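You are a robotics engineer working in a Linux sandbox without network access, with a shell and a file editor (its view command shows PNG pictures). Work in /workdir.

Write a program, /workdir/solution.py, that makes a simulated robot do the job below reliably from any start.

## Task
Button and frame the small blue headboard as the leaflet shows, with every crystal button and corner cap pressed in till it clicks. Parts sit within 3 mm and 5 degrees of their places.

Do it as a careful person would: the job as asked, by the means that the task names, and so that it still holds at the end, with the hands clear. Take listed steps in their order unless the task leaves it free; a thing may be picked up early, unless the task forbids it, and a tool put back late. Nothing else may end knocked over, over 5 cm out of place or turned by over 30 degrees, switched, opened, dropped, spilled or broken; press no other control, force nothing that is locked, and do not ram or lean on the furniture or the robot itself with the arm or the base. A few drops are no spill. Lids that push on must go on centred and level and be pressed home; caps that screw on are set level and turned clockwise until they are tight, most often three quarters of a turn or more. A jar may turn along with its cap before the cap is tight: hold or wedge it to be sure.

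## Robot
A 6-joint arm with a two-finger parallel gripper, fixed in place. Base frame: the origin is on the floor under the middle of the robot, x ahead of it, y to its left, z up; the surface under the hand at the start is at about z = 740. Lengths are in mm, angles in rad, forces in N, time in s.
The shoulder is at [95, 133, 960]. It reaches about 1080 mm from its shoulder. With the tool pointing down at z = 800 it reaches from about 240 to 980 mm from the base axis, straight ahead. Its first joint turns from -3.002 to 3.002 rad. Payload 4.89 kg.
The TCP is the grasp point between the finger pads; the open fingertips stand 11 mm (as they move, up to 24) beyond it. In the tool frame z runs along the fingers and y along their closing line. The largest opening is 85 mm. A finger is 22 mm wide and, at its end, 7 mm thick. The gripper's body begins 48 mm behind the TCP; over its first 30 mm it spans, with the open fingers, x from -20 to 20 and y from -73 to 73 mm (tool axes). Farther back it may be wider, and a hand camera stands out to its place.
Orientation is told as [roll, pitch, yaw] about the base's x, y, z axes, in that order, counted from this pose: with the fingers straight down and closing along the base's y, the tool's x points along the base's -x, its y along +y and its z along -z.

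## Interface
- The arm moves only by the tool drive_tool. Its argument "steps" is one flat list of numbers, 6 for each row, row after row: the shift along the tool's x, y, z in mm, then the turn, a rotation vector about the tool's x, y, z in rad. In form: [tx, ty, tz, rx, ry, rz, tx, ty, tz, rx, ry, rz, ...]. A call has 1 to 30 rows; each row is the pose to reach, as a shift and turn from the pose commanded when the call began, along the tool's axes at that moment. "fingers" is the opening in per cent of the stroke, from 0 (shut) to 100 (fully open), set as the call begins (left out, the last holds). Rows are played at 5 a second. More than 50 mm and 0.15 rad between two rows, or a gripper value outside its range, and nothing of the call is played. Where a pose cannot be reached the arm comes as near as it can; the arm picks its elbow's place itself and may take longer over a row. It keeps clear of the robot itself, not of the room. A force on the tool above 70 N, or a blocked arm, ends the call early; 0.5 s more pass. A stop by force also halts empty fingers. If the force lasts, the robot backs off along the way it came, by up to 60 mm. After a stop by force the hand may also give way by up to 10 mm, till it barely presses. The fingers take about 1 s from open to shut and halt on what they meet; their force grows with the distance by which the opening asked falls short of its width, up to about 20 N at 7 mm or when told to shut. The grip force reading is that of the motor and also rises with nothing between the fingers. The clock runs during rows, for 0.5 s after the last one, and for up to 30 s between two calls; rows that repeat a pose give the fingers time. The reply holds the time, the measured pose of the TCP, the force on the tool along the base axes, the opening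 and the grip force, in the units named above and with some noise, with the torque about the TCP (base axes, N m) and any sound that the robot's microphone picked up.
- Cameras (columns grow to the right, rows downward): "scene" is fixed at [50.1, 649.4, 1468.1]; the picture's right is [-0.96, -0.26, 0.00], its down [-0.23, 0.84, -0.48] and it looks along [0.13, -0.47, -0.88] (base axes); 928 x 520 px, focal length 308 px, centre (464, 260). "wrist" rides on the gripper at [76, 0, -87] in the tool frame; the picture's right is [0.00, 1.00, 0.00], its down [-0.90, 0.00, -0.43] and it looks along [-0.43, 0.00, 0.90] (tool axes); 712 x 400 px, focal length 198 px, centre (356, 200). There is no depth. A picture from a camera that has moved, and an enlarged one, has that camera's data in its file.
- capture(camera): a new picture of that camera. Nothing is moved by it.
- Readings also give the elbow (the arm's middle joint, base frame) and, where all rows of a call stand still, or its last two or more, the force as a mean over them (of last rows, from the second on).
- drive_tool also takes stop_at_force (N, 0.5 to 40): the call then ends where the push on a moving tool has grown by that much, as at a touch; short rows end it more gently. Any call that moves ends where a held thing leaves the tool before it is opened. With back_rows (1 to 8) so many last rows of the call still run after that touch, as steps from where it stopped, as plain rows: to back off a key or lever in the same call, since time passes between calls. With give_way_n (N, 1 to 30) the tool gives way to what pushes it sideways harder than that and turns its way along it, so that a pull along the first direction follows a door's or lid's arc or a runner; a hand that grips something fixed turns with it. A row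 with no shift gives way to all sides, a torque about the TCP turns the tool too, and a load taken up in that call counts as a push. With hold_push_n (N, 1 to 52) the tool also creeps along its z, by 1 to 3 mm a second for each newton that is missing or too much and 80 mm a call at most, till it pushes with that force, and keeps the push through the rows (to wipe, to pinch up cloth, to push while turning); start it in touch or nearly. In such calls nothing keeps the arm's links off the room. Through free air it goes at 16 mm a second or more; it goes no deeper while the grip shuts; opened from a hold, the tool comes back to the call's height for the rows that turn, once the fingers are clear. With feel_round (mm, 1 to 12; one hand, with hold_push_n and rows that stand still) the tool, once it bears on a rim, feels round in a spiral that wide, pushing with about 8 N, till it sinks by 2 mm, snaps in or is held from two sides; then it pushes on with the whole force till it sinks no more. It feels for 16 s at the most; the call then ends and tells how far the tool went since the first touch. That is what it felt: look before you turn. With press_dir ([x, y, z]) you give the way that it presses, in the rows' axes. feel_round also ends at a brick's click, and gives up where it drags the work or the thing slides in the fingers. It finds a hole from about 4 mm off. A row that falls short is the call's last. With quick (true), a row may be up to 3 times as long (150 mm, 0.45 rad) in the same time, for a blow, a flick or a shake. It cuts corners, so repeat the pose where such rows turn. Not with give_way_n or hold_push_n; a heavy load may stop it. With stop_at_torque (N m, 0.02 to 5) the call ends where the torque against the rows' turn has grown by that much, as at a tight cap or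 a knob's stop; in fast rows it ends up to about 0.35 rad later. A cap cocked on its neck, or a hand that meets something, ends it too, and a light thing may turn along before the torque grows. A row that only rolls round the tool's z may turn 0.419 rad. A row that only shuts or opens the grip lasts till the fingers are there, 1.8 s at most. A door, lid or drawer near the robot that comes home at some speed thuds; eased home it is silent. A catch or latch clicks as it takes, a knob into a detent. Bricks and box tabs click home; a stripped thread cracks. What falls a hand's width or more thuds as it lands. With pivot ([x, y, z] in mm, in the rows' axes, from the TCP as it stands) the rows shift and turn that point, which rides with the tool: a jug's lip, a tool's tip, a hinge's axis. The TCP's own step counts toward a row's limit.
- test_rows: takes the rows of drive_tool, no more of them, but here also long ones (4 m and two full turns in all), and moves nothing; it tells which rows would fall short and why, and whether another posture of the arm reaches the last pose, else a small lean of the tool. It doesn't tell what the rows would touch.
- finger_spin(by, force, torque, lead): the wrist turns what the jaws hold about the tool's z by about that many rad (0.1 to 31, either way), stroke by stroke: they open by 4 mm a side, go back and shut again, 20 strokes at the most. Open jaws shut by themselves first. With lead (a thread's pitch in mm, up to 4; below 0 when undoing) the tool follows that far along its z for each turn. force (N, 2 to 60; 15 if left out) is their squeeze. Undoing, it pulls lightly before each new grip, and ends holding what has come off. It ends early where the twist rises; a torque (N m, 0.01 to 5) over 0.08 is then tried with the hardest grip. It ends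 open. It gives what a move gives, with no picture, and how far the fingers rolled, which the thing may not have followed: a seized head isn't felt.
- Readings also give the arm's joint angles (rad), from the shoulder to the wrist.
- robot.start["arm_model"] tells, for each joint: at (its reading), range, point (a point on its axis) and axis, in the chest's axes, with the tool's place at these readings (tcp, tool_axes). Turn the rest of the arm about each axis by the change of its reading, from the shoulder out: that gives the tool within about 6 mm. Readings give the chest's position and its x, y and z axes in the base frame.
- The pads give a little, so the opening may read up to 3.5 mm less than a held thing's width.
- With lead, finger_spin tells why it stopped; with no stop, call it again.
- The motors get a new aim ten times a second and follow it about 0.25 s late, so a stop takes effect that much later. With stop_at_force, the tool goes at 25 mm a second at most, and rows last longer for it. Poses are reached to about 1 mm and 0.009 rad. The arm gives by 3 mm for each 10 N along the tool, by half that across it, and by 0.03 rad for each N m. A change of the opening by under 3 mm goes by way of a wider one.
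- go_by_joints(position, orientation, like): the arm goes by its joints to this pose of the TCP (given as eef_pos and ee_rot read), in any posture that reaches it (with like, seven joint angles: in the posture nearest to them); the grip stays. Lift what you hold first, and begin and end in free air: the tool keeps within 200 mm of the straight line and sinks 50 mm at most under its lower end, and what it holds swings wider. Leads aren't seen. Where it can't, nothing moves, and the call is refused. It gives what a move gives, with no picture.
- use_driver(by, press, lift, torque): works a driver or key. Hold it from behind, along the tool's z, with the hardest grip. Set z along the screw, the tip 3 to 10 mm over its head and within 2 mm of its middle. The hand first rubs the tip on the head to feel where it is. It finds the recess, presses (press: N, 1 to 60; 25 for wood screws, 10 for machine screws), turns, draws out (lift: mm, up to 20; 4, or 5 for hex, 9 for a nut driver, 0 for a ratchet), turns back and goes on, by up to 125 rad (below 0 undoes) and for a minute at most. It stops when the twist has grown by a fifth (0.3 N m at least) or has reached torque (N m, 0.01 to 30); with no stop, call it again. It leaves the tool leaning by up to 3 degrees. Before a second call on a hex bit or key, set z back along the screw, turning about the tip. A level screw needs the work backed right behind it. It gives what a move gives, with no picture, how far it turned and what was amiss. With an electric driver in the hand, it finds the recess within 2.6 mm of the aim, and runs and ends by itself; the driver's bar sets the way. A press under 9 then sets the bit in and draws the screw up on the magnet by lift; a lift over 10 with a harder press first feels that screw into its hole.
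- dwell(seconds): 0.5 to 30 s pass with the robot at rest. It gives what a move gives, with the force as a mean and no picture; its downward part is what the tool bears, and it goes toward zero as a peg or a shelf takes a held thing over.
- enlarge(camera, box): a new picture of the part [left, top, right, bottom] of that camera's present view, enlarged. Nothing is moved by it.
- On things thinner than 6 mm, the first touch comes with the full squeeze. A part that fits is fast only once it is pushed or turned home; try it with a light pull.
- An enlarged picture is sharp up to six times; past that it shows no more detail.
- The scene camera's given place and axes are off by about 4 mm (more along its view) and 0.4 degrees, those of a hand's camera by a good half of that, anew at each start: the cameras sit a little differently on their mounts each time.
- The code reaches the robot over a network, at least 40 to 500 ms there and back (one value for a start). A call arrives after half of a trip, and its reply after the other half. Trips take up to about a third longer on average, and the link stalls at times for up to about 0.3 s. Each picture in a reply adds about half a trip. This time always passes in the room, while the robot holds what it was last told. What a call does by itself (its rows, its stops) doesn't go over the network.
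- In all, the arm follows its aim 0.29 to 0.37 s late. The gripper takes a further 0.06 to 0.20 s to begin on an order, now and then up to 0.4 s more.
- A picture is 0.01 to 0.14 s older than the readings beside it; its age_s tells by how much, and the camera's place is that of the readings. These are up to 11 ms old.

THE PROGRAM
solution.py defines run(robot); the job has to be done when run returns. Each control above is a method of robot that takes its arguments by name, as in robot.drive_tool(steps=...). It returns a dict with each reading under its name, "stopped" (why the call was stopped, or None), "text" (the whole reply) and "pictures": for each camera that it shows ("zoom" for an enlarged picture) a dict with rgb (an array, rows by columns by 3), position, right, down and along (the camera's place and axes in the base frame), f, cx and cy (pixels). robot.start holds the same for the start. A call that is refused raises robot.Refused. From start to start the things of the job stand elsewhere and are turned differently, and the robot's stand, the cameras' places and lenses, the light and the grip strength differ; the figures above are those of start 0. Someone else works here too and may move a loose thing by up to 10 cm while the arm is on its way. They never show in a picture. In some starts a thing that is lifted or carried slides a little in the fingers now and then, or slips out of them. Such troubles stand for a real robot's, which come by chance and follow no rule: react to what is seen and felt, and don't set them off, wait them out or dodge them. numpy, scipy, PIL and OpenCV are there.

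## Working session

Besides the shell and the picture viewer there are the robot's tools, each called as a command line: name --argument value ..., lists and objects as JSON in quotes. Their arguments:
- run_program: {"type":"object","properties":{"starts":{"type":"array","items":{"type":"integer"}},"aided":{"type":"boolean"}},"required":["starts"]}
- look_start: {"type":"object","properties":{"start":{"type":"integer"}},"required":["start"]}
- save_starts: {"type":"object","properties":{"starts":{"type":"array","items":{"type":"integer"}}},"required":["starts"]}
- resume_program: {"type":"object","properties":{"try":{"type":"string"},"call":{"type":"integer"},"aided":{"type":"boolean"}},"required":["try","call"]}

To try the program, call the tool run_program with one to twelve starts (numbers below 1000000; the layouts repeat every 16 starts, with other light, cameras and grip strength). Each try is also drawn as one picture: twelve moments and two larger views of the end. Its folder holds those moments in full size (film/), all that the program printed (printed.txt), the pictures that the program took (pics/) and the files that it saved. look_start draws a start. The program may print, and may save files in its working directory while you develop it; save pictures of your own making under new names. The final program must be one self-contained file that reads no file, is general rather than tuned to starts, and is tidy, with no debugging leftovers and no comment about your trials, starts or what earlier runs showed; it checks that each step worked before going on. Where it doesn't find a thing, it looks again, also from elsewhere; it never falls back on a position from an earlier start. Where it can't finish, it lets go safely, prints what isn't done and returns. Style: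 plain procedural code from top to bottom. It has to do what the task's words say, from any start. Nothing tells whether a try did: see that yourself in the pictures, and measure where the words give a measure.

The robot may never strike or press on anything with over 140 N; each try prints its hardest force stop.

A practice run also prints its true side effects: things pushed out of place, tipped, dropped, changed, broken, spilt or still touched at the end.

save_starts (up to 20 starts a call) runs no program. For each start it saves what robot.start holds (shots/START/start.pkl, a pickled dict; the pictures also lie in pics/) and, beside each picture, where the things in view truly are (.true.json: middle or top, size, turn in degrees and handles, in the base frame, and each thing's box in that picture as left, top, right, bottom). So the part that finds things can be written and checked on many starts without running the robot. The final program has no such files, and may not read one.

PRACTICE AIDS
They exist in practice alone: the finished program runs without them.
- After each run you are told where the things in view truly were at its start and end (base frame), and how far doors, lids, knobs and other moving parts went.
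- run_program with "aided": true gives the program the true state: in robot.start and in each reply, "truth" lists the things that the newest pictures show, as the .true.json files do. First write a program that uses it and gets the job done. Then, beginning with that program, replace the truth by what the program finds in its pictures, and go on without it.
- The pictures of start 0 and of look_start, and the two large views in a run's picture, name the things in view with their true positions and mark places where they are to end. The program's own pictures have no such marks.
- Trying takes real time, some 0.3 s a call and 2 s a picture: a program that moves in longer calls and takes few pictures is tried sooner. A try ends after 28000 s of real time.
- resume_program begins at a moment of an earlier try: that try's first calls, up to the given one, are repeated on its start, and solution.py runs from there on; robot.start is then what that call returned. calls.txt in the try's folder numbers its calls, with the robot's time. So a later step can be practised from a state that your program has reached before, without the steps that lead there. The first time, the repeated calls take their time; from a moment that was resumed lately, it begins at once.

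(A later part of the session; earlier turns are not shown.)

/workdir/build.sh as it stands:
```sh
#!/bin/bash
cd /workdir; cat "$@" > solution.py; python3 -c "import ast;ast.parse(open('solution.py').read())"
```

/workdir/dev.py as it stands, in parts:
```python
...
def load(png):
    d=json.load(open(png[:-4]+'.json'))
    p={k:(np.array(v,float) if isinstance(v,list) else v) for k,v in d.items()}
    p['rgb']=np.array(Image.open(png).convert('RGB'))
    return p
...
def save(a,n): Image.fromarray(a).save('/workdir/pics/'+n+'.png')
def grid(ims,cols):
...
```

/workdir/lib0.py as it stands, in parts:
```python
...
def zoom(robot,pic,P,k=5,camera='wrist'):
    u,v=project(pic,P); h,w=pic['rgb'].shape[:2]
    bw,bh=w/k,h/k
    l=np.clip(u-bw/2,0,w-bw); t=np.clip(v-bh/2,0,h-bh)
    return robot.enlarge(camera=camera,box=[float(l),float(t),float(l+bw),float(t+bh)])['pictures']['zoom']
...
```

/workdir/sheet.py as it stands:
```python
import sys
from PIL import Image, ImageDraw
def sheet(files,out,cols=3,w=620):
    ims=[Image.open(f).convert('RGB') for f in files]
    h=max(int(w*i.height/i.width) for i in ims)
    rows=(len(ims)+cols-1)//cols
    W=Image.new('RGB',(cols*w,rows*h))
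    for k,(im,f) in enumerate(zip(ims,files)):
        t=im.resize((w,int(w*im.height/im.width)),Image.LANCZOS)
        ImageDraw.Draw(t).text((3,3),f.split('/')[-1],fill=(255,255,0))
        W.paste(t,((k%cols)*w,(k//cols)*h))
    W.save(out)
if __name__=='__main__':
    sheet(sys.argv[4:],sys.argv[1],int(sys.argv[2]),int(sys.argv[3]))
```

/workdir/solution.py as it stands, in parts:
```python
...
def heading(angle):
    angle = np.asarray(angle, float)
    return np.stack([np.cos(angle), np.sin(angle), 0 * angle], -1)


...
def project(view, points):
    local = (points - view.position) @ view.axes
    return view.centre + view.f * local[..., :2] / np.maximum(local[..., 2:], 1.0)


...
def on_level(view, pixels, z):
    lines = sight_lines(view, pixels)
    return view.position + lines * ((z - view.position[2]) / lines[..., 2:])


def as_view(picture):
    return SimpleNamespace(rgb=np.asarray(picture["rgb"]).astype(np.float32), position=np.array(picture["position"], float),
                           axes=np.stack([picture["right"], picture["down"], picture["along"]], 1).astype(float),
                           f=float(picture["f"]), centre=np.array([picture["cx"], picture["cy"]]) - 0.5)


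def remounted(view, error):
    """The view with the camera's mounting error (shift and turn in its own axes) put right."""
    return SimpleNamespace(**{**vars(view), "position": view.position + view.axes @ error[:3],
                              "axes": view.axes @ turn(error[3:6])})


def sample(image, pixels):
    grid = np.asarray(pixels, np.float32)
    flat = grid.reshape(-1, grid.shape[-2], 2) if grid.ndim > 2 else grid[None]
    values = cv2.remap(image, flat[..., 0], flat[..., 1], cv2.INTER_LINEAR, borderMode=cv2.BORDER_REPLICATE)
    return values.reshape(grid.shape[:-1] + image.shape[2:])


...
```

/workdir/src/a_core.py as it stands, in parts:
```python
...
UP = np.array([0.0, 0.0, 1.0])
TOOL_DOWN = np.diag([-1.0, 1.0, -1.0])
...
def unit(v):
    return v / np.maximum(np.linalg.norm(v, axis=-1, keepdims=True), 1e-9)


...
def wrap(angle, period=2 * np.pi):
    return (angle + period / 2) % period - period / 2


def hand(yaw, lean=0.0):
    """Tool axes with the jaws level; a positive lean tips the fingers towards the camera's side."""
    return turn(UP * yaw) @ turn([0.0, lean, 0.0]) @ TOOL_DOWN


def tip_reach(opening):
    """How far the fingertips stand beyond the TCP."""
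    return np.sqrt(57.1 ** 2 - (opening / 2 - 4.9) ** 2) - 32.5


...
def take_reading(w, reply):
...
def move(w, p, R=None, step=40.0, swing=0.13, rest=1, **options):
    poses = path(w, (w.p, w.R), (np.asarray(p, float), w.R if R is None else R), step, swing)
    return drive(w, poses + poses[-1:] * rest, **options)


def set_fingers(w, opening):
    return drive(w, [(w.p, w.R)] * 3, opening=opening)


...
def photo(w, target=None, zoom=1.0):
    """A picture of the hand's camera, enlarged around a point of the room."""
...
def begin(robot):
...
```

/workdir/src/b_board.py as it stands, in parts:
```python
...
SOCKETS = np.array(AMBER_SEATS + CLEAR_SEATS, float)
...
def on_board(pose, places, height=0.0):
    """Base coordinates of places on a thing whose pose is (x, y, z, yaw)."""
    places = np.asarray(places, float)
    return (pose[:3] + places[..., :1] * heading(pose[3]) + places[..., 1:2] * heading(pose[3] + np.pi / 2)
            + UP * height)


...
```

View /workdir/pics/a.png

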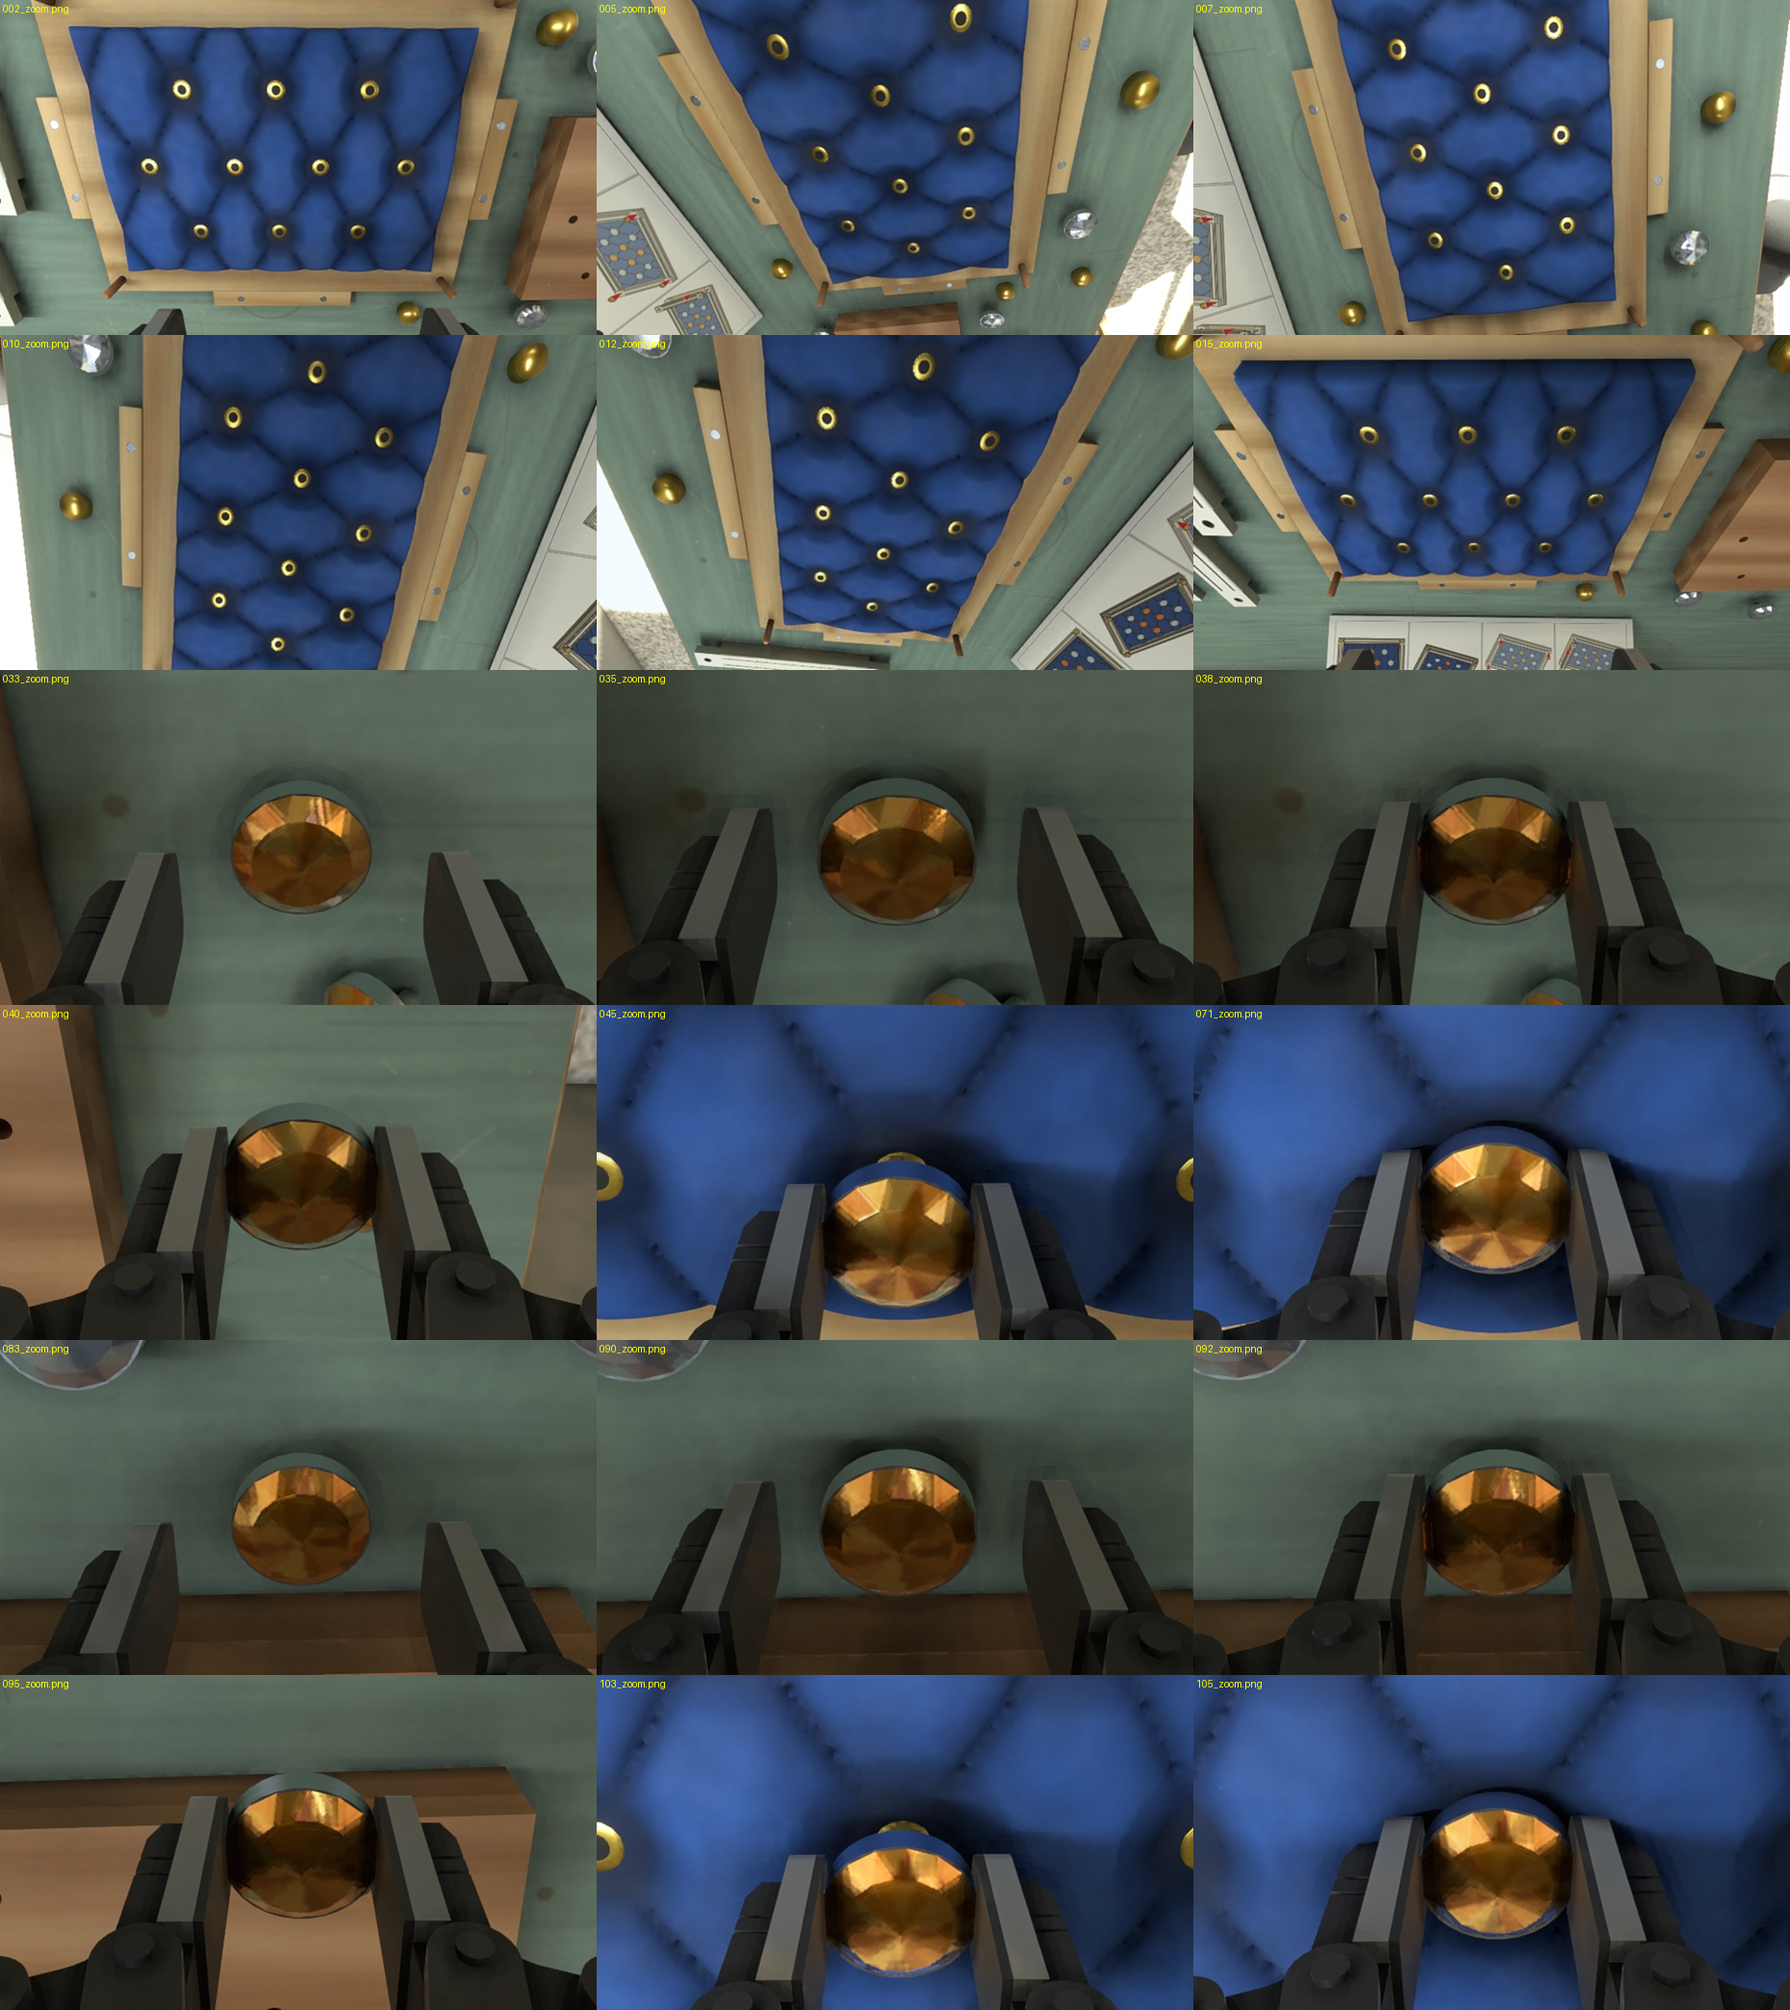

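```bash
cd /workdir; cat > src/x_exp2.py <<'EOF'
import pickle
def settle(w, p, R, tol=0.5):
    for _ in range(4):
        if np.linalg.norm(w.p - p) < tol: break
        move(w, p, R, rest=0)
    print('settled', (w.p-p).round(2))
def show(w, tag=''):
    r=w.reply
    extra=[l[:70] for l in r['text'].split('\n') if not l.startswith(('clock','eef','ee_rot','wrist_f','moment','opening','finger_f','joint','elbow','chest'))]
    print(tag, w.p, w.force, w.opening, extra)
def near(w,P,d=20):
    r=w.robot.capture(camera='scene')
    print([(x['name'],x['centre'],x['yaw'],x['tilt'],x['foot_top_z']) for x in r['truth'] if np.hypot(*(np.array(x['centre'])-P)[:2])<d])
    return r['truth']
def run(robot):
    w=begin(SimpleNamespace(start=pickle.load(open('/workdir/shots/3/start.pkl','rb')))) if False else None
    w=SimpleNamespace(robot=robot)
    w.arm=SimpleNamespace(base=np.array([60,0,960.]),upper=425.,fore=392.,side=134.,neck=100.,tool=242.,spin_limit=3.054)
    w.lens=SimpleNamespace(position=np.array([76,0,-87.]),axes=np.array([[0,1,0],[-.9021,0,-.4314],[-.4314,0,.9021]]).T,f=197.7,centre=np.array([355.5,199.5]),size=np.array([712.,400]))
    w.mount_error=np.array([-1.6832,-.4409,.9762,-.0029,.0048,-.0024]); w.board=np.array([660.26,305.43,767.37,-.7784])
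    take_reading(w,robot.dwell(seconds=0.5))
    away=w.board[3]+np.pi/2
    R=hand(away)
    for k in (1,0):
        Sk=on_board(w.board,SOCKETS[k])
        move(w,np.r_[Sk[:2],830],R,opening=0,rest=5)
        move(w,np.r_[Sk[:2],809],R); settle(w,np.r_[Sk[:2],809],R)
        if k==1:
            for j in range(22):
                r=take_reading(w,robot.drive_tool(steps=[0,0,1.0,0,0,0]*3)); show(w,'down')
                if w.force[2]>40: break
            print(r.keys())
        else:
            move(w,np.r_[Sk[:2],780],R,step=3,stop_at_force=35); show(w,'down'); print(w.reply['text'], w.reply.keys())
        move(w,np.r_[Sk[:2],850],R,opening=0)
        T=near(w,Sk)
    for name,place,along in (('long',(0,-111),0),('long',(0,111),0),('short',(-156,0),1)):
        t=[t for t in T if name in t['name'] and t['centre'][2]<753 and t['centre'][2]>750][0]
        B=np.array(t['centre']); yaw=away+wrap(np.radians(t['yaw'])-away,np.pi)
        lean=-0.35 if B[0]>950 else 0
        R=hand(yaw,lean)
        g=np.r_[B[:2],752]-R[:,2]*(tip_reach(28)-6)
        move(w,g+UP*90,R,opening=50)
        move(w,g+UP*30,R); settle(w,g+UP*30,R)
        move(w,g,R); settle(w,g,R)
        set_fingers(w,0); show(w,'grip')
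        off=(np.r_[B[:2],752]-w.p)@w.R
        move(w,g+UP*90,R,step=20); show(w,'lifted')
        photo(w)
        R=hand(w.board[3]+along*np.pi/2,lean)
        D=on_board(w.board,place); D[2]=752+12
        g=D-R@off
        move(w,g+UP*80,R)
        move(w,g+UP*42,R); settle(w,g+UP*42,R)
        photo(w)
        for j in range(30):
            d=(-UP*2)@w.R
            r=take_reading(w,robot.drive_tool(steps=[*map(float,d),0,0,0]*2)); show(w,'down')
            if w.force[2]>15: break
        move(w,w.p+UP*0.1,R)
        set_fingers(w,36)
        move(w,w.p+UP*80,R)
        T=near(w,D)
    t=[t for t in T if 'cap' in t['name']][0]; B=np.array(t['centre']); R=hand(away-0.6)
    g=np.r_[B[:2],743+tip_reach(22)]
    move(w,g+UP*90,R,opening=36)
    move(w,g+UP*30,R); settle(w,g+UP*30,R)
    move(w,g,R); settle(w,g,R)
    set_fingers(w,0); show(w,'grip')
    off=(np.r_[B[:2],740]-w.p)@w.R
    move(w,g+UP*90,R,step=20); show(w,'lifted')
    D=on_board(w.board,(-156,-111)); D[2]=790
    g=D-R@off
    move(w,g+UP*40,R); move(w,g,R); settle(w,g,R)
    photo(w,D,4)
    for j in range(30):
        r=take_reading(w,robot.drive_tool(steps=[0,0,1.5,0,0,0]*3)); show(w,'down')
        if w.force[2]>35: break
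    move(w,w.p+UP*0.1,R)
    set_fingers(w,36)
    move(w,w.p+UP*80,R)
    photo(w,D,3)
    T=near(w,D)
EOF
./build.sh src/a_core.py src/b_board.py src/x_exp2.py
```

```text
(no output)
```

resume_program --try "005_start3" --call 89 --aided true

```text
start 3: the program ran to its end; ended at 383 s after 216 calls; force stops 0; side effects: none; picture: runs/006_start3/film.png
truly, at the start (base frame, mm): long frame rail middle [910.0, 47.0, 752.0], turned 45.0 degrees; short frame rail middle [766.0, 82.0, 752.0], turned 42.0 degrees; long frame rail middle [1020.0, 31.0, 752.0], turned 40.0 degrees; short frame rail middle [886.0, 128.0, 752.0], turned -134.0 degrees; clear crystal button middle [341.0, 453.0, 754.0], turned -42.0 degrees; clear crystal button middle [477.0, 265.0, 754.0], turned 180.0 degrees; clear crystal button middle [264.0, 523.0, 754.0], turned 54.0 degrees; clear crystal button middle [433.0, 421.0, 754.0], turned -157.0 degrees; clear crystal button middle [531.0, 688.0, 754.0], turned 153.0 degrees; clear crystal button middle [587.0, 590.0, 754.0], turned 15.0 degrees; amber crystal button middle [332.0, 732.0, 750.0], turned -175.0 degrees; amber crystal button middle [307.0, 675.0, 754.0], turned 98.0 degrees; amber crystal button middle [343.0, 517.0, 754.0], turned -139.0 degrees; amber crystal button middle [445.0, 738.0, 754.0], turned -153.0 degrees; corner cap middle [447.0, 383.0, 748.0], turned -171.0 degrees; corner cap middle [675.0, 510.0, 748.0], turned -53.0 degrees
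truly, at the end (base frame, mm): long frame rail middle [738.0, 385.0, 764.0], turned -44.0 degrees; short frame rail middle [548.0, 415.0, 764.0], turned 46.0 degrees; long frame rail middle [1020.0, 31.0, 752.0], turned 40.0 degrees; short frame rail middle [886.0, 128.0, 752.0], turned -134.0 degrees; clear crystal button middle [341.0, 453.0, 754.0], turned -42.0 degrees; clear crystal button middle [477.0, 265.0, 754.0], turned 180.0 degrees; clear crystal button middle [264.0, 523.0, 754.0], turned 54.0 degrees; clear crystal button middle [421.0, 432.0, 750.0], turned -139.0 degrees; clear crystal button middle [531.0, 688.0, 754.0], turned 153.0 degrees; clear crystal button middle [587.0, 590.0, 754.0], turned 15.0 degrees; amber crystal button middle [332.0, 732.0, 750.0], turned -175.0 degrees; amber crystal button middle [698.0, 345.0, 768.0], turned 97.0 degrees; amber crystal button middle [684.0, 282.0, 768.0], turned -139.0 degrees; amber crystal button middle [445.0, 738.0, 754.0], turned -153.0 degrees; corner cap middle [471.0, 336.0, 785.0], turned -171.0 degrees; corner cap middle [675.0, 510.0, 748.0], turned -53.0 degrees
]
down [549.4 415.9 799.4] [1.6 3.5 6.3] 28.1 []
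down [548.8 415.3 795.3] [1.3 3.  0.4] 28.1 []
down [549.  415.  793.1] [-0.6  1.  -0.6] 28.1 []
down [548.8 415.2 791.5] [-0.8 -0.3 -0.2] 28.1 []
down [548.7 415.1 791.4] [0.7 2.4 3.9] 28.1 []
down [548.7 415.2 791.4] [-2.6  3.  10.6] 28.1 []
down [548.6 415.2 791.3] [-1.9  1.  12.7] 28.1 []
down [548.7 415.3 791.3] [-6.8  0.5 19.2] 28.1 []
[('short frame rail', [549.0, 415.0, 764.0], 45.0, 0, [752.0, 776.0])]
settled [-0.1   0.3   0.33]
settled [-0.4   0.2  -0.47]
grip [446.5 383.2 766.8] [-0.1 -0.1 -0.1] 22.2 ['mean force: [0.15, -0.17, -0.19]']
lifted [448.4 382.3 857.9] [ 1.5  0.4 -0.8] 22.2 []
settled [-0.09  0.4   0.1 ]
down [470.4 336.4 815.1] [-0.1 -0.4  0.4] 22.2 ['mean force: [-0.12, -0.11, -0.24]']
down [470.8 336.3 814. ] [ 0.   0.2 -0.8] 22.2 ['mean force: [0.02, 0.02, 0.12]']
down [470.1 335.7 813.1] [-0.5 -0.7 -0.9] 22.2 ['mean force: [0.35, -0.3, -0.05]']
down [470.6 336.2 811.2] [ 0.2 -0.8  0.3] 22.2 ['mean force: [-0.19, -0.07, 0.07]']
down [470.1 335.6 810.2] [ 0.1  0.  -0.7] 22.2 ['mean force: [-0.19, -0.07, 0.16]']
down [470.5 336.  809. ] [0.4 1.3 1.4] 22.2 ['mean force: [0.44, 1.49, 1.13]']
down [470.6 336.5 806.8] [1.6 2.9 1.4] 22.2 ['mean force: [1.27, 2.22, 0.89]']
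down [470.6 336.3 805.7] [1.2 2.4 1.1] 22.2 ['mean force: [1.43, 2.84, 1.0]']
down [470.6 336.3 804.2] [3.  3.1 0.7] 22.2 ['mean force: [1.75, 3.13, 0.69]']
down [470.7 336.4 804.1] [0.4 0.4 3.1] 22.2 ['mean force: [0.07, 0.65, 3.46]']
down [470.9 336.5 804. ] [-0.2  0.   5.4] 22.2 ['mean force: [-0.3, 0.72, 6.16]']
down [470.6 336.6 802.9] [-1.4  0.   8.8] 22.2 ['mean force: [-1.38, 0.58, 8.61]', 'heard: snap']
down [470.6 336.5 802.9] [-0.4  1.8 10.8] 22.2 ['mean force: [-0.48, 2.04, 10.84]']
down [470.6 336.5 802.9] [-0.8  1.5 15.4] 22.2 ['mean force: [-1.21, 1.75, 15.82]']
down [470.6 336.5 802.9] [-3.5  0.6 21.7] 22.2 ['mean force: [-2.5, 1.08, 20.65]']
down [470.5 336.6 802.8] [-1.1 -0.2 25.2] 22.2 ['mean force: [-1.83, -0.52, 24.52]']
down [470.6 336.5 802.6] [-4.4  0.8 27.4] 22.2 ['mean force: [-3.61, 0.49, 28.08]']
down [470.6 336.4 801.7] [-3.3  0.4 27.6] 22.2 ['mean force: [-3.63, 0.22, 28.34]']
down [471.1 336.3 799.8] [-5.7  1.8 29.3] 22.2 ['mean force: [-5.67, 1.55, 29.34]']
down [471.2 336.3 799.8] [-4.2 -0.5 33.2] 22.2 ['mean force: [-4.84, -0.37, 33.0]']
down [471.2 336.3 799.8] [-5.7 -1.5 35.2] 22.2 ['mean force: [-5.65, -0.54, 35.74]']
[('corner cap', [471.0, 336.0, 785.0], -171.0, 0, [776.0, 793.0])]
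```

```bash
cd /workdir; d=$(ls -d runs/* | tail -1); cut -c1-150 $d/printed.txt | head -105 | sed 's/mean force/mf/';  python3 sheet.py pics/a.png 3 500 $(ls $d/pics/*wrist.png $d/pics/*zoom.png| tail -9)
```

```text
settled [-0.27 -0.36 -0.1 ]
down [684.3 281.2 809. ] [-0.8 -0.2  0.2] 0.1 ['mf: [-0.05, -0.17, 0.09]']
down [684.4 281.1 807. ] [-0.4 -0.4  0.6] 0.1 ['mf: [-0.3, -0.1, 0.12]']
down [684.5 281.  806.3] [0.4 0.6 0.5] 0.1 ['mf: [-0.31, 0.19, 0.68]']
down [684.5 281.  806.1] [-0.6  0.   3.1] 0.1 ['mf: [-0.06, 0.05, 2.27]']
down [684.4 281.1 805.1] [-1.1 -1.2  5.6] 0.1 ['mf: [-1.12, -0.28, 5.08]', 'heard: snap']
down [684.4 281.1 805.1] [-1.2 -0.9  6.7] 0.1 ['mf: [-1.57, -0.4, 7.15]']
down [684.4 281.1 805.1] [-4.5  1.1 11. ] 0.1 ['mf: [-3.87, 0.65, 9.27]']
down [684.3 281.  805.1] [-0.2  0.8  9. ] 0.1 ['mf: [-0.66, 1.36, 8.74]']
down [684.3 281.  805.1] [-0.7  0.9 10.4] 0.1 ['mf: [-0.63, 1.41, 11.15]']
down [684.3 281.  805.1] [-0.8  1.4 13.2] 0.1 ['mf: [-1.29, 1.23, 13.01]']
down [684.4 281.  805.1] [-1.6  1.4 14.8] 0.1 ['mf: [-1.74, 1.21, 15.1]']
down [684.4 281.  805.1] [-2.4  0.9 16.6] 0.1 ['mf: [-2.14, 1.57, 17.45]']
down [684.5 281.1 805.1] [-4.9 -1.2 20.4] 0.1 ['mf: [-4.67, -1.3, 20.07]']
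down [684.5 281.1 805.1] [-4.8 -1.3 21.5] 0.1 ['mf: [-5.55, -1.75, 22.19]']
down [684.6 281.1 805.1] [-6.2 -1.7 24.6] 0.1 ['mf: [-5.73, -2.09, 24.17]']
down [684.7 281.1 805. ] [-9.4 -0.8 27.2] 0.1 ['mf: [-8.83, -1.06, 26.82]']
down [684.7 281.  805. ] [-5.3 -0.5 28.3] 0.1 ['mf: [-5.69, -0.01, 27.83]']
down [684.8 281.1 805. ] [-7.6 -2.  31.3] 0.1 ['mf: [-7.64, -1.97, 30.37]']
down [684.9 281.1 805. ] [-7.9 -2.3 32.9] 0.1 ['mf: [-8.21, -2.53, 32.73]']
down [684.9 281.2 805.2] [-9.6 -2.7 35.3] 0.1 ['mf: [-8.84, -2.54, 35.06]']
down [684.9 281.1 805.2] [-8.4 -0.7 36.7] 0.1 ['mf: [-7.78, -0.62, 36.42]']
down [685.  281.1 805.2] [-8.2  0.  38.8] 0.1 ['mf: [-8.66, -0.19, 38.58]']
dict_keys(['stopped', 'text', 'clock', 'eef_pos', 'ee_rot', 'wrist_force', 'mf', 'moment', 'opening', 'finger_force', 'joint angles', 'elbow',
[('amber crystal button', [684.0, 282.0, 768.0], -140.0, 0, [754.0, 781.0])]
settled [-0.78 -0.49 -0.4 ]
down [698.6 344.7 805.3] [0.5 0.6 3.3] 0.1 ['heard: snap', 'stopped in row 9: the force on the tool changed by as much as was aske']
clock: 170.5
eef_pos: [698.6, 344.7, 805.3]
ee_rot: [-0.002, -0.005, 0.791]
wrist_force: [0.5, 0.6, 3.3]
moment: [0.01, 0.03, 0.0]
opening: 0.1
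finger_force: 32.8
joint angles: [0.309, 0.75, 0.0, 1.428, 2.185, 1.571, -0.482]
elbow: [334.0, 95.1, 1269.2]
joints allow a turn about the tool's z of: [3.491, -2.443]
chest position: [0.1, -0.0, 960.0]
chest axes: [[1.0, 0.0, 0.0001], [0.0, 1.0, 0.0], [-0.0001, 0.0, 1.0]]
heard: snap
stopped in row 9: the force on the tool changed by as much as was asked; the commanded pose now lies on the row's line, as far along as the tool got d
[('amber crystal button', [699.0, 345.0, 768.0], 97.0, 0, [754.0, 781.0])]
settled [-0.8   0.5   0.03]
settled [-0.9  -0.5  -0.47]
grip [909.   46.6 769.5] [0.  0.3 0. ] 27.9 ['mf: [-0.1, 0.07, 0.37]']
lifted [910.4  47.2 857.8] [ 0.1 -1.  -0.7] 0.1 ['stopped in row 6: the held thing left the tool; the commanded pose is ']
settled [-0.3   0.02 -0.4 ]
down [582.9 227.8 821.3] [ 0.9 -0.1 -0.2] 0.1 []
down [583.5 228.6 819.3] [0.  0.3 0.1] 0.1 []
down [582.9 227.6 817.5] [-0.4 -0.2 -0.3] 0.1 []
down [583.6 227.4 815.8] [0.3 0.5 0.4] 0.1 []
down [584.  228.3 813.5] [1.  0.5 0.2] 0.1 []
down [584.  228.1 811.6] [-0.6 -0.5  0.5] 0.1 []
down [584.1 228.2 809.5] [ 1.2 -0.2 -0.3] 0.1 []
down [584.  228.3 806.6] [ 0.  -0.1 -0.3] 0.1 []
down [583.9 228.2 805.1] [ 0.7  0.5 -0.1] 0.1 []
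down [584.  228.1 802.8] [-0.1 -0.6 -1. ] 0.1 []
down [584.  228.  800.7] [ 0.3 -0.7  0.1] 0.1 []
down [585.  227.6 799. ] [ 0.5  0.1 -0.1] 0.1 []
down [584.1 227.8 797. ] [ 0.2 -0.7 -0.2] 0.1 []
down [584.4 227.9 795.2] [-0.1  0.3  1.2] 0.1 []
down [584.4 227.8 793.4] [ 0.2 -0.4  0. ] 0.1 []
down [584.3 228.  791. ] [-0.1  0.   0.6] 0.1 []
down [584.2 228.2 790.2] [0.  0.1 0.2] 0.1 []
down [584.3 227.9 788.1] [-0.2 -0.8 -0.5] 0.1 []
down [584.  228.  785.5] [ 0.6 -0.2  0.3] 0.1 []
down [584.2 228.1 783.3] [-0.4 -0.1  0.5] 0.1 []
down [584.2 228.1 781.2] [-0.8  0.5 -0.3] 0.1 []
down [584.2 228.3 779.4] [0.5 0.6 0.3] 0.1 []
down [584.4 228.  777.1] [-0.6  0.9  0. ] 0.1 []
down [583.8 229.1 775.8] [0.3 0.9 1.1] 0.1 []
down [583.8 229.  775.8] [-0.8  0.2  4.8] 0.1 []
down [583.8 229.  775.7] [-3.  -1.1 10.8] 0.1 []
down [583.8 229.  775.7] [-6.7  0.8 15.6] 0.1 []
[]
settled [0.1  0.   0.43]
settled [-0.7   0.3   0.13]
grip [911.3  45.4 770.1] [-0.5  0.4  1.8] 27.9 ['mf: [-0.1, -0.05, 0.12]']
lifted [912.5  46.1 859.3] [-0.1 -0.5 -1.9] 27.9 []
settled [-0.25  0.31 -0.3 ]
down [739.2 384.8 821.9] [ 0.3  1.  -1.2] 27.9 []
down [738.4 385.4 819.3] [-0.4  0.1 -1.3] 27.9 []
down [738.5 385.6 818. ] [-0.2  0.   0. ] 27.9 []
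down [738.5 385.4 816.4] [ 0.6 -0.5 -0.4] 27.9 []
down [738.3 385.5 812.9] [ 0.2 -0.4 -1.5] 27.9 []
down [738.7 385.6 811. ] [-2.1 -1.7 -0.3] 27.9 []
down [738.6 385.4 809. ] [ 0.  -0.4 -0.3] 27.9 []
down [738.4 385.8 806.8] [-1.1 -1.7 -1.2] 27.9 []
down [738.6 385.8 805.4] [-1.3 -0.3 -0.9] 27.9 []
down [738.5 385.6 803.1] [ 0.1 -0.5 -0.3] 27.9 []
down [739.4 385.7 801.1] [-2.7 -1.6 -0.1] 27.9 []
down [739.5 385.7 799.9] [-1.8 -2.3 -0.3] 27.9 []
down [739.5 385.7 798.2] [-3.2 -2.7  0.6] 27.9 []
down [738.7 386.1 795.8] [-1.7 -3.2  0.5] 27.9 []
down [739.  386.2 793.8] [-3.3 -3.4  0.3] 27.9 []
down [738.8 386.3 791.9] [-2.5 -3.5 -0.4] 27.9 []
down [738.9 386.3 791.5] [-3.6 -3.9  4.5] 27.9 []
down [738.9 386.3 791.5] [-5.  -4.4  7.7] 27.9 []
down [738.9 386.3 791.5] [-5.8 -4.3 11. ] 27.9 []
down [738.8 386.2 791.5] [-5.9 -1.3 15.4] 27.9 []
[('long frame rail', [739.0, 385.0, 764.0], -45.0, 0, [752.0, 776.0])]
settled [-0.2   0.   -0.37]
settled [-0.4   0.1   0.03]
grip [765.6  82.1 770. ] [-0.6 -0.2  0.1] 28.1 ['mf: [0.08, -0.12, -0.14]']
lifted [766.2  82.9 860.1] [ 0.6 -0.4 -0.6] 28.1 []
```

View /workdir/pics/a.png

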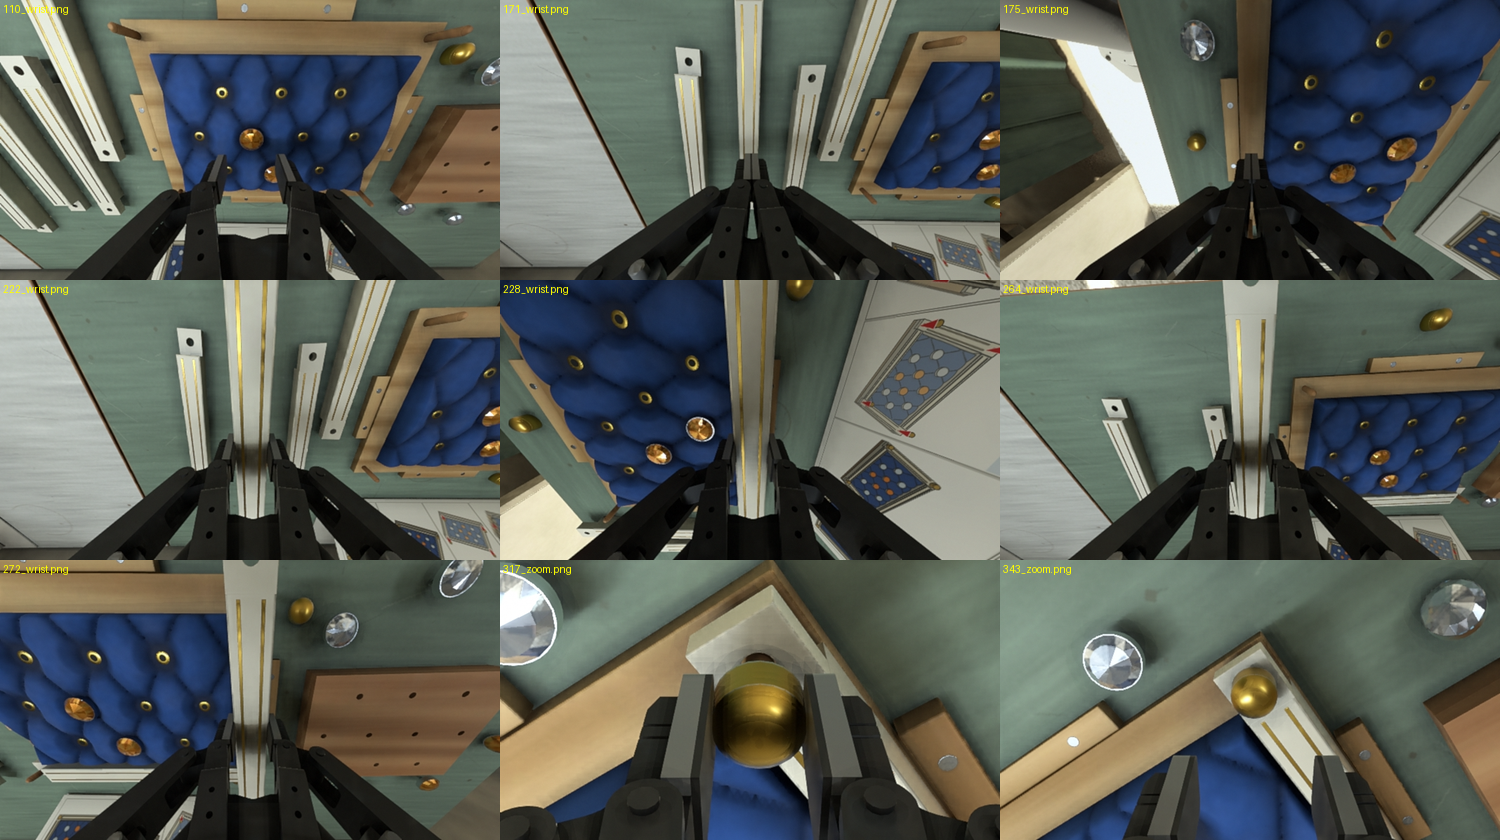

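```bash
cd /workdir; python3 - <<'EOF'
import solution as s, numpy as np, dev, glob
from scipy.optimize import least_squares
V=lambda f:s.as_view(dev.load(f))
a,b=V('runs/002_start15/pics/001_zoom.png'),V('runs/002_start15/pics/002_zoom.png')
def model(x):
    c=np.array([x[0],x[1],741]);u=s.heading(x[2]);v=s.heading(x[2]+np.pi/2);up=v*np.sin(x[5])+s.UP*np.cos(x[5])
    return [c+u*x[3]/2+up*x[4],c+u*x[3]/2,c-u*x[3]/2+up*x[4],c-u*x[3]/2]
def res(x):
    m=model(x)
    return np.r_[s.project(a,m[0])-(43,37),s.project(a,m[1])-(668,175),s.project(b,m[2])-(212,512),s.project(b,m[3])-(782,312)]
f=least_squares(res,[780,560,-.8,420,330,.3]);print('leaflet',f.x.round(2),f.fun.round(1))
err=np.array([-1.6832,-.4409,.9762,-.0029,.0048,-.0024]); board=np.array([660.26,305.43,767.37,-.7784])
v=s.remounted(V('runs/004_start3/pics/045_wrist.png'),err)
def ortho(v,z,u0,u1,v0,v1,res):
    U,W=np.meshgrid(np.arange(u0,u1,res),np.arange(v1,v0,-res))
    P=s.on_board(board,np.stack([U,W],-1)); P[...,2]=z
    return s.sample(v.rgb,s.project(v,P)).astype(np.uint8)
v2=s.remounted(V('runs/004_start3/pics/003_zoom.png'),err)
v3=s.remounted(V('runs/005_start3/pics/002_zoom.png'),err)
import cv2
def g(im,u0,v1,res):
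    im=im.copy()
    for u in range(-600,600,20):
        x=int((u-u0)/res); cv2.line(im,(x,0),(x,8 if u%100 else 20),(255,0,0),1)
    for w in range(-600,600,20):
        y=int((v1-w)/res); cv2.line(im,(0,y),(8 if w%100 else 20,y),(255,0,0),1)
    return im
dev.save(dev.grid([g(ortho(v2,752,-200,200,-160,40,0.5),-200,40,.5),g(ortho(v,768,-480,-180,-60,160,0.5),-480,160,.5),g(ortho(v3,752,-200,200,-40,160,0.5),-200,160,.5)],2),'a')
# holder by triangulating its holes
pics=[s.remounted(V(f),err) for f in ['runs/004_start3/pics/046_zoom.png','runs/006_start3/pics/'+sorted(x.split('/')[-1] for x in glob.glob('runs/006_start3/pics/272_wrist.png'))[0]]]
for p in pics:
    gry=cv2.GaussianBlur(p.rgb[...,0],(0,0),1); bg=cv2.medianBlur(gry.astype(np.uint8),31)
    n,l,st,c=cv2.connectedComponentsWithStats(((gry<0.6*bg)&(bg>110)).astype(np.uint8))
    c=c[(st[:,4]>8)&(st[:,4]<200)]
    for z in (760,765,770):
        P=s.on_level(p,c,z)-board[:3]; Q=np.c_[P@s.heading(board[3]),P@s.heading(board[3]+np.pi/2)]
        print(z,Q[(Q[:,0]<-215)&(Q[:,0]>-440)&(Q[:,1]>-30)&(Q[:,1]<120)].round(1).tolist())
EOF
```

```text
leaflet [ 7.2968e+02  5.5888e+02 -9.3000e-01  4.2237e+02  3.0020e+02  5.2000e-01] [ 0.4 -0.1 -0.5  0.2 -0.3  0.3  0.4 -0.5]
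760 [[-429.1, 43.5], [-369.1, 45.3], [-309.4, 47.1], [-249.7, 48.9], [-400.9, 102.4], [-341.0, 102.9], [-281.2, 104.6]]
765 [[-426.3, 40.9], [-367.3, 42.7], [-308.5, 44.5], [-249.7, 46.3], [-398.5, 99.0], [-339.6, 99.5], [-280.7, 101.1]]
770 [[-423.5, 38.4], [-365.5, 40.1], [-307.6, 41.9], [-249.7, 43.7], [-396.2, 95.5], [-338.2, 96.0], [-280.3, 97.6]]
760 [[-409.0, -12.3], [-347.3, -8.7], [-350.6, 107.3], [-412.5, 105.6]]
765 [[-400.5, -14.4], [-340.9, -11.0], [-344.0, 101.2], [-403.9, 99.6]]
770 [[-392.0, -16.5], [-334.4, -13.2], [-337.5, 95.1], [-395.3, 93.5]]
```

View /workdir/pics/a.png

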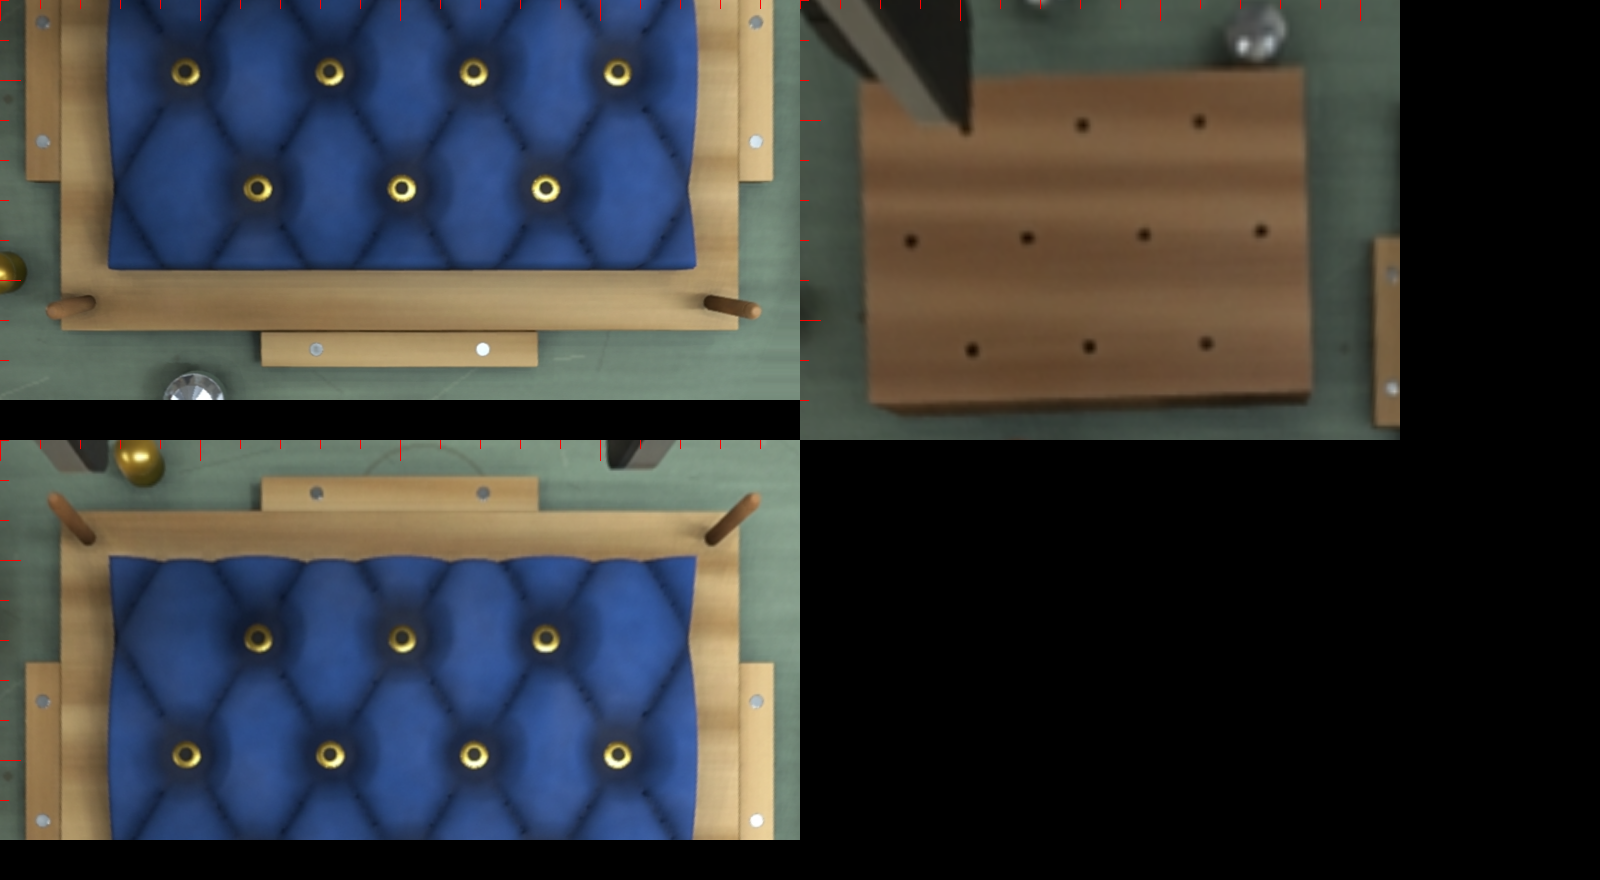

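```bash
cd /workdir; cat > src/x_exp3.py <<'EOF'
def run(robot):
    w=begin(robot)
    sc=as_view(robot.start['pictures']['scene'])
    P=np.array([430,600,1080.])
    d=unit(P-sc.position)
    z=unit(np.cross(d,np.cross(np.array([.5,1,0]),d)))
    if z[1]<0: z=-z
    P=P+z*70
    for k,(x,op) in enumerate(((-d,45),(-d,0),(np.cross(z,d),45))):
        R=np.stack([x,np.cross(z,x),z],1)
        r=take_reading(w,robot.go_by_joints(position=list(map(float,P)),orientation=list(map(float,Rotation.from_matrix(R@TOOL_DOWN).as_euler('xyz')))))
        set_fingers(w,op)
        c=project(sc,P-z*110)
        robot.enlarge(camera='scene',box=[float(v) for v in (c[0]-390,c[1]-220,c[0]+390,c[1]+220)] if False else [float(v) for v in (max(0,c[0]-330),max(0,c[1]-185),c[0]+330,min(520,c[1]+185))])
        print(repr((w.p.tolist(),w.R.round(4).tolist())))
EOF
./build.sh src/a_core.py src/b_board.py src/x_exp3.py
```

```text
(no output)
```

run_program --starts '[15]' --aided true

```text
start 15: the program ran to its end; ended at 14 s after 9 calls; force stops 0; side effects: none; picture: runs/007_start15/film.png
truly, at the start (base frame, mm): long frame rail middle [822.0, 165.0, 752.0], turned 60.0 degrees; short frame rail middle [981.0, 56.0, 752.0], turned -147.0 degrees; long frame rail middle [904.0, 119.0, 752.0], turned 45.0 degrees; short frame rail middle [523.0, 248.0, 752.0], turned -37.0 degrees; clear crystal button middle [354.0, 450.0, 754.0], turned 162.0 degrees; clear crystal button middle [429.0, 835.0, 754.0], turned -91.0 degrees; clear crystal button middle [512.0, 774.0, 754.0], turned 23.0 degrees; clear crystal button middle [223.0, 713.0, 754.0], turned -80.0 degrees; clear crystal button middle [465.0, 542.0, 754.0], turned 41.0 degrees; clear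 crystal button middle [410.0, 486.0, 754.0], turned 107.0 degrees; amber crystal button middle [212.0, 578.0, 754.0], turned 99.0 degrees; amber crystal button middle [309.0, 532.0, 754.0], turned -108.0 degrees; amber crystal button middle [379.0, 581.0, 754.0], turned -49.0 degrees; amber crystal button middle [276.0, 634.0, 754.0], turned 1.0 degrees; corner cap middle [245.0, 776.0, 748.0], turned -55.0 degrees; corner cap middle [537.0, 715.0, 748.0], turned 147.0 degrees
truly, at the end (base frame, mm): long frame rail middle [822.0, 165.0, 752.0], turned 60.0 degrees; short frame rail middle [981.0, 56.0, 752.0], turned -147.0 degrees; long frame rail middle [904.0, 119.0, 752.0], turned 45.0 degrees; short frame rail middle [523.0, 248.0, 752.0], turned -37.0 degrees; clear crystal button middle [429.0, 835.0, 754.0], turned -91.0 degrees; clear crystal button middle [512.0, 774.0, 754.0], turned 23.0 degrees; clear crystal button middle [223.0, 713.0, 754.0], turned -80.0 degrees; amber crystal button middle [212.0, 578.0, 754.0], turned 99.0 degrees; amber crystal button middle [309.0, 532.0, 754.0], turned -108.0 degrees; amber crystal button middle [379.0, 581.0, 754.0], turned -49.0 degrees; amber crystal button middle [276.0, 634.0, 754.0], turned 1.0 degrees; corner cap middle [245.0, 776.0, 748.0], turned -55.0 degrees; corner cap middle [537.0, 715.0, 748.0], turned 147.0 degrees; corner cap middle [583.0, 806.0, 748.0], turned 128.0 degrees; corner cap middle [284.0, 745.0, 748.0], turned 65.0 degrees; button block middle [419.0, 681.0, 755.0], turned -45.0 degrees
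([461.6, 662.2, 1074.8], [[-0.0781, 0.8892, 0.4509], [0.1295, -0.4394, 0.8889], [0.9885, 0.1278, -0.0808]])
([461.6, 662.2, 1074.8], [[-0.0781, 0.8892, 0.4509], [0.1295, -0.4394, 0.8889], [0.9885, 0.1278, -0.0808]])
([461.6, 662.1, 1074.8], [[-0.8893, -0.077, 0.4508], [0.4395, 0.1292, 0.8889], [-0.1267, 0.9886, -0.081]])
```

```bash
cd /workdir; d=$(ls -d runs/* | tail -1); python3 - <<EOF
import solution as s, numpy as np, dev, glob, cv2
ims=[]
for k,(f,l) in enumerate(zip(sorted(glob.glob('$d/pics/*zoom.png')),open('$d/printed.txt'))):
    p,R=map(np.array,eval(l)); v=s.as_view(dev.load(f))
    Z,A=np.meshgrid(np.arange(-310,40,.5),np.arange(-120,120,.5))
    P=p+Z[...,None]*R[:,2]+A[...,None]*R[:,1 if k<2 else 0]
    im=(255*(s.sample(v.rgb,s.project(v,P))/255)**0.6).astype(np.uint8)
    for z in range(-300,40,20): cv2.line(im,((z+310)*2,0),((z+310)*2,480),(255,0,0) if z%100==0 else (120,120,0),1)
    for a in range(-100,120,20): cv2.line(im,(0,(a+120)*2),(700,(a+120)*2),(255,0,0) if a==0 else (120,120,0),1)
    ims.append(im)
dev.save(dev.grid(ims,2),'a')
EOF
```

```text
(no output)
```

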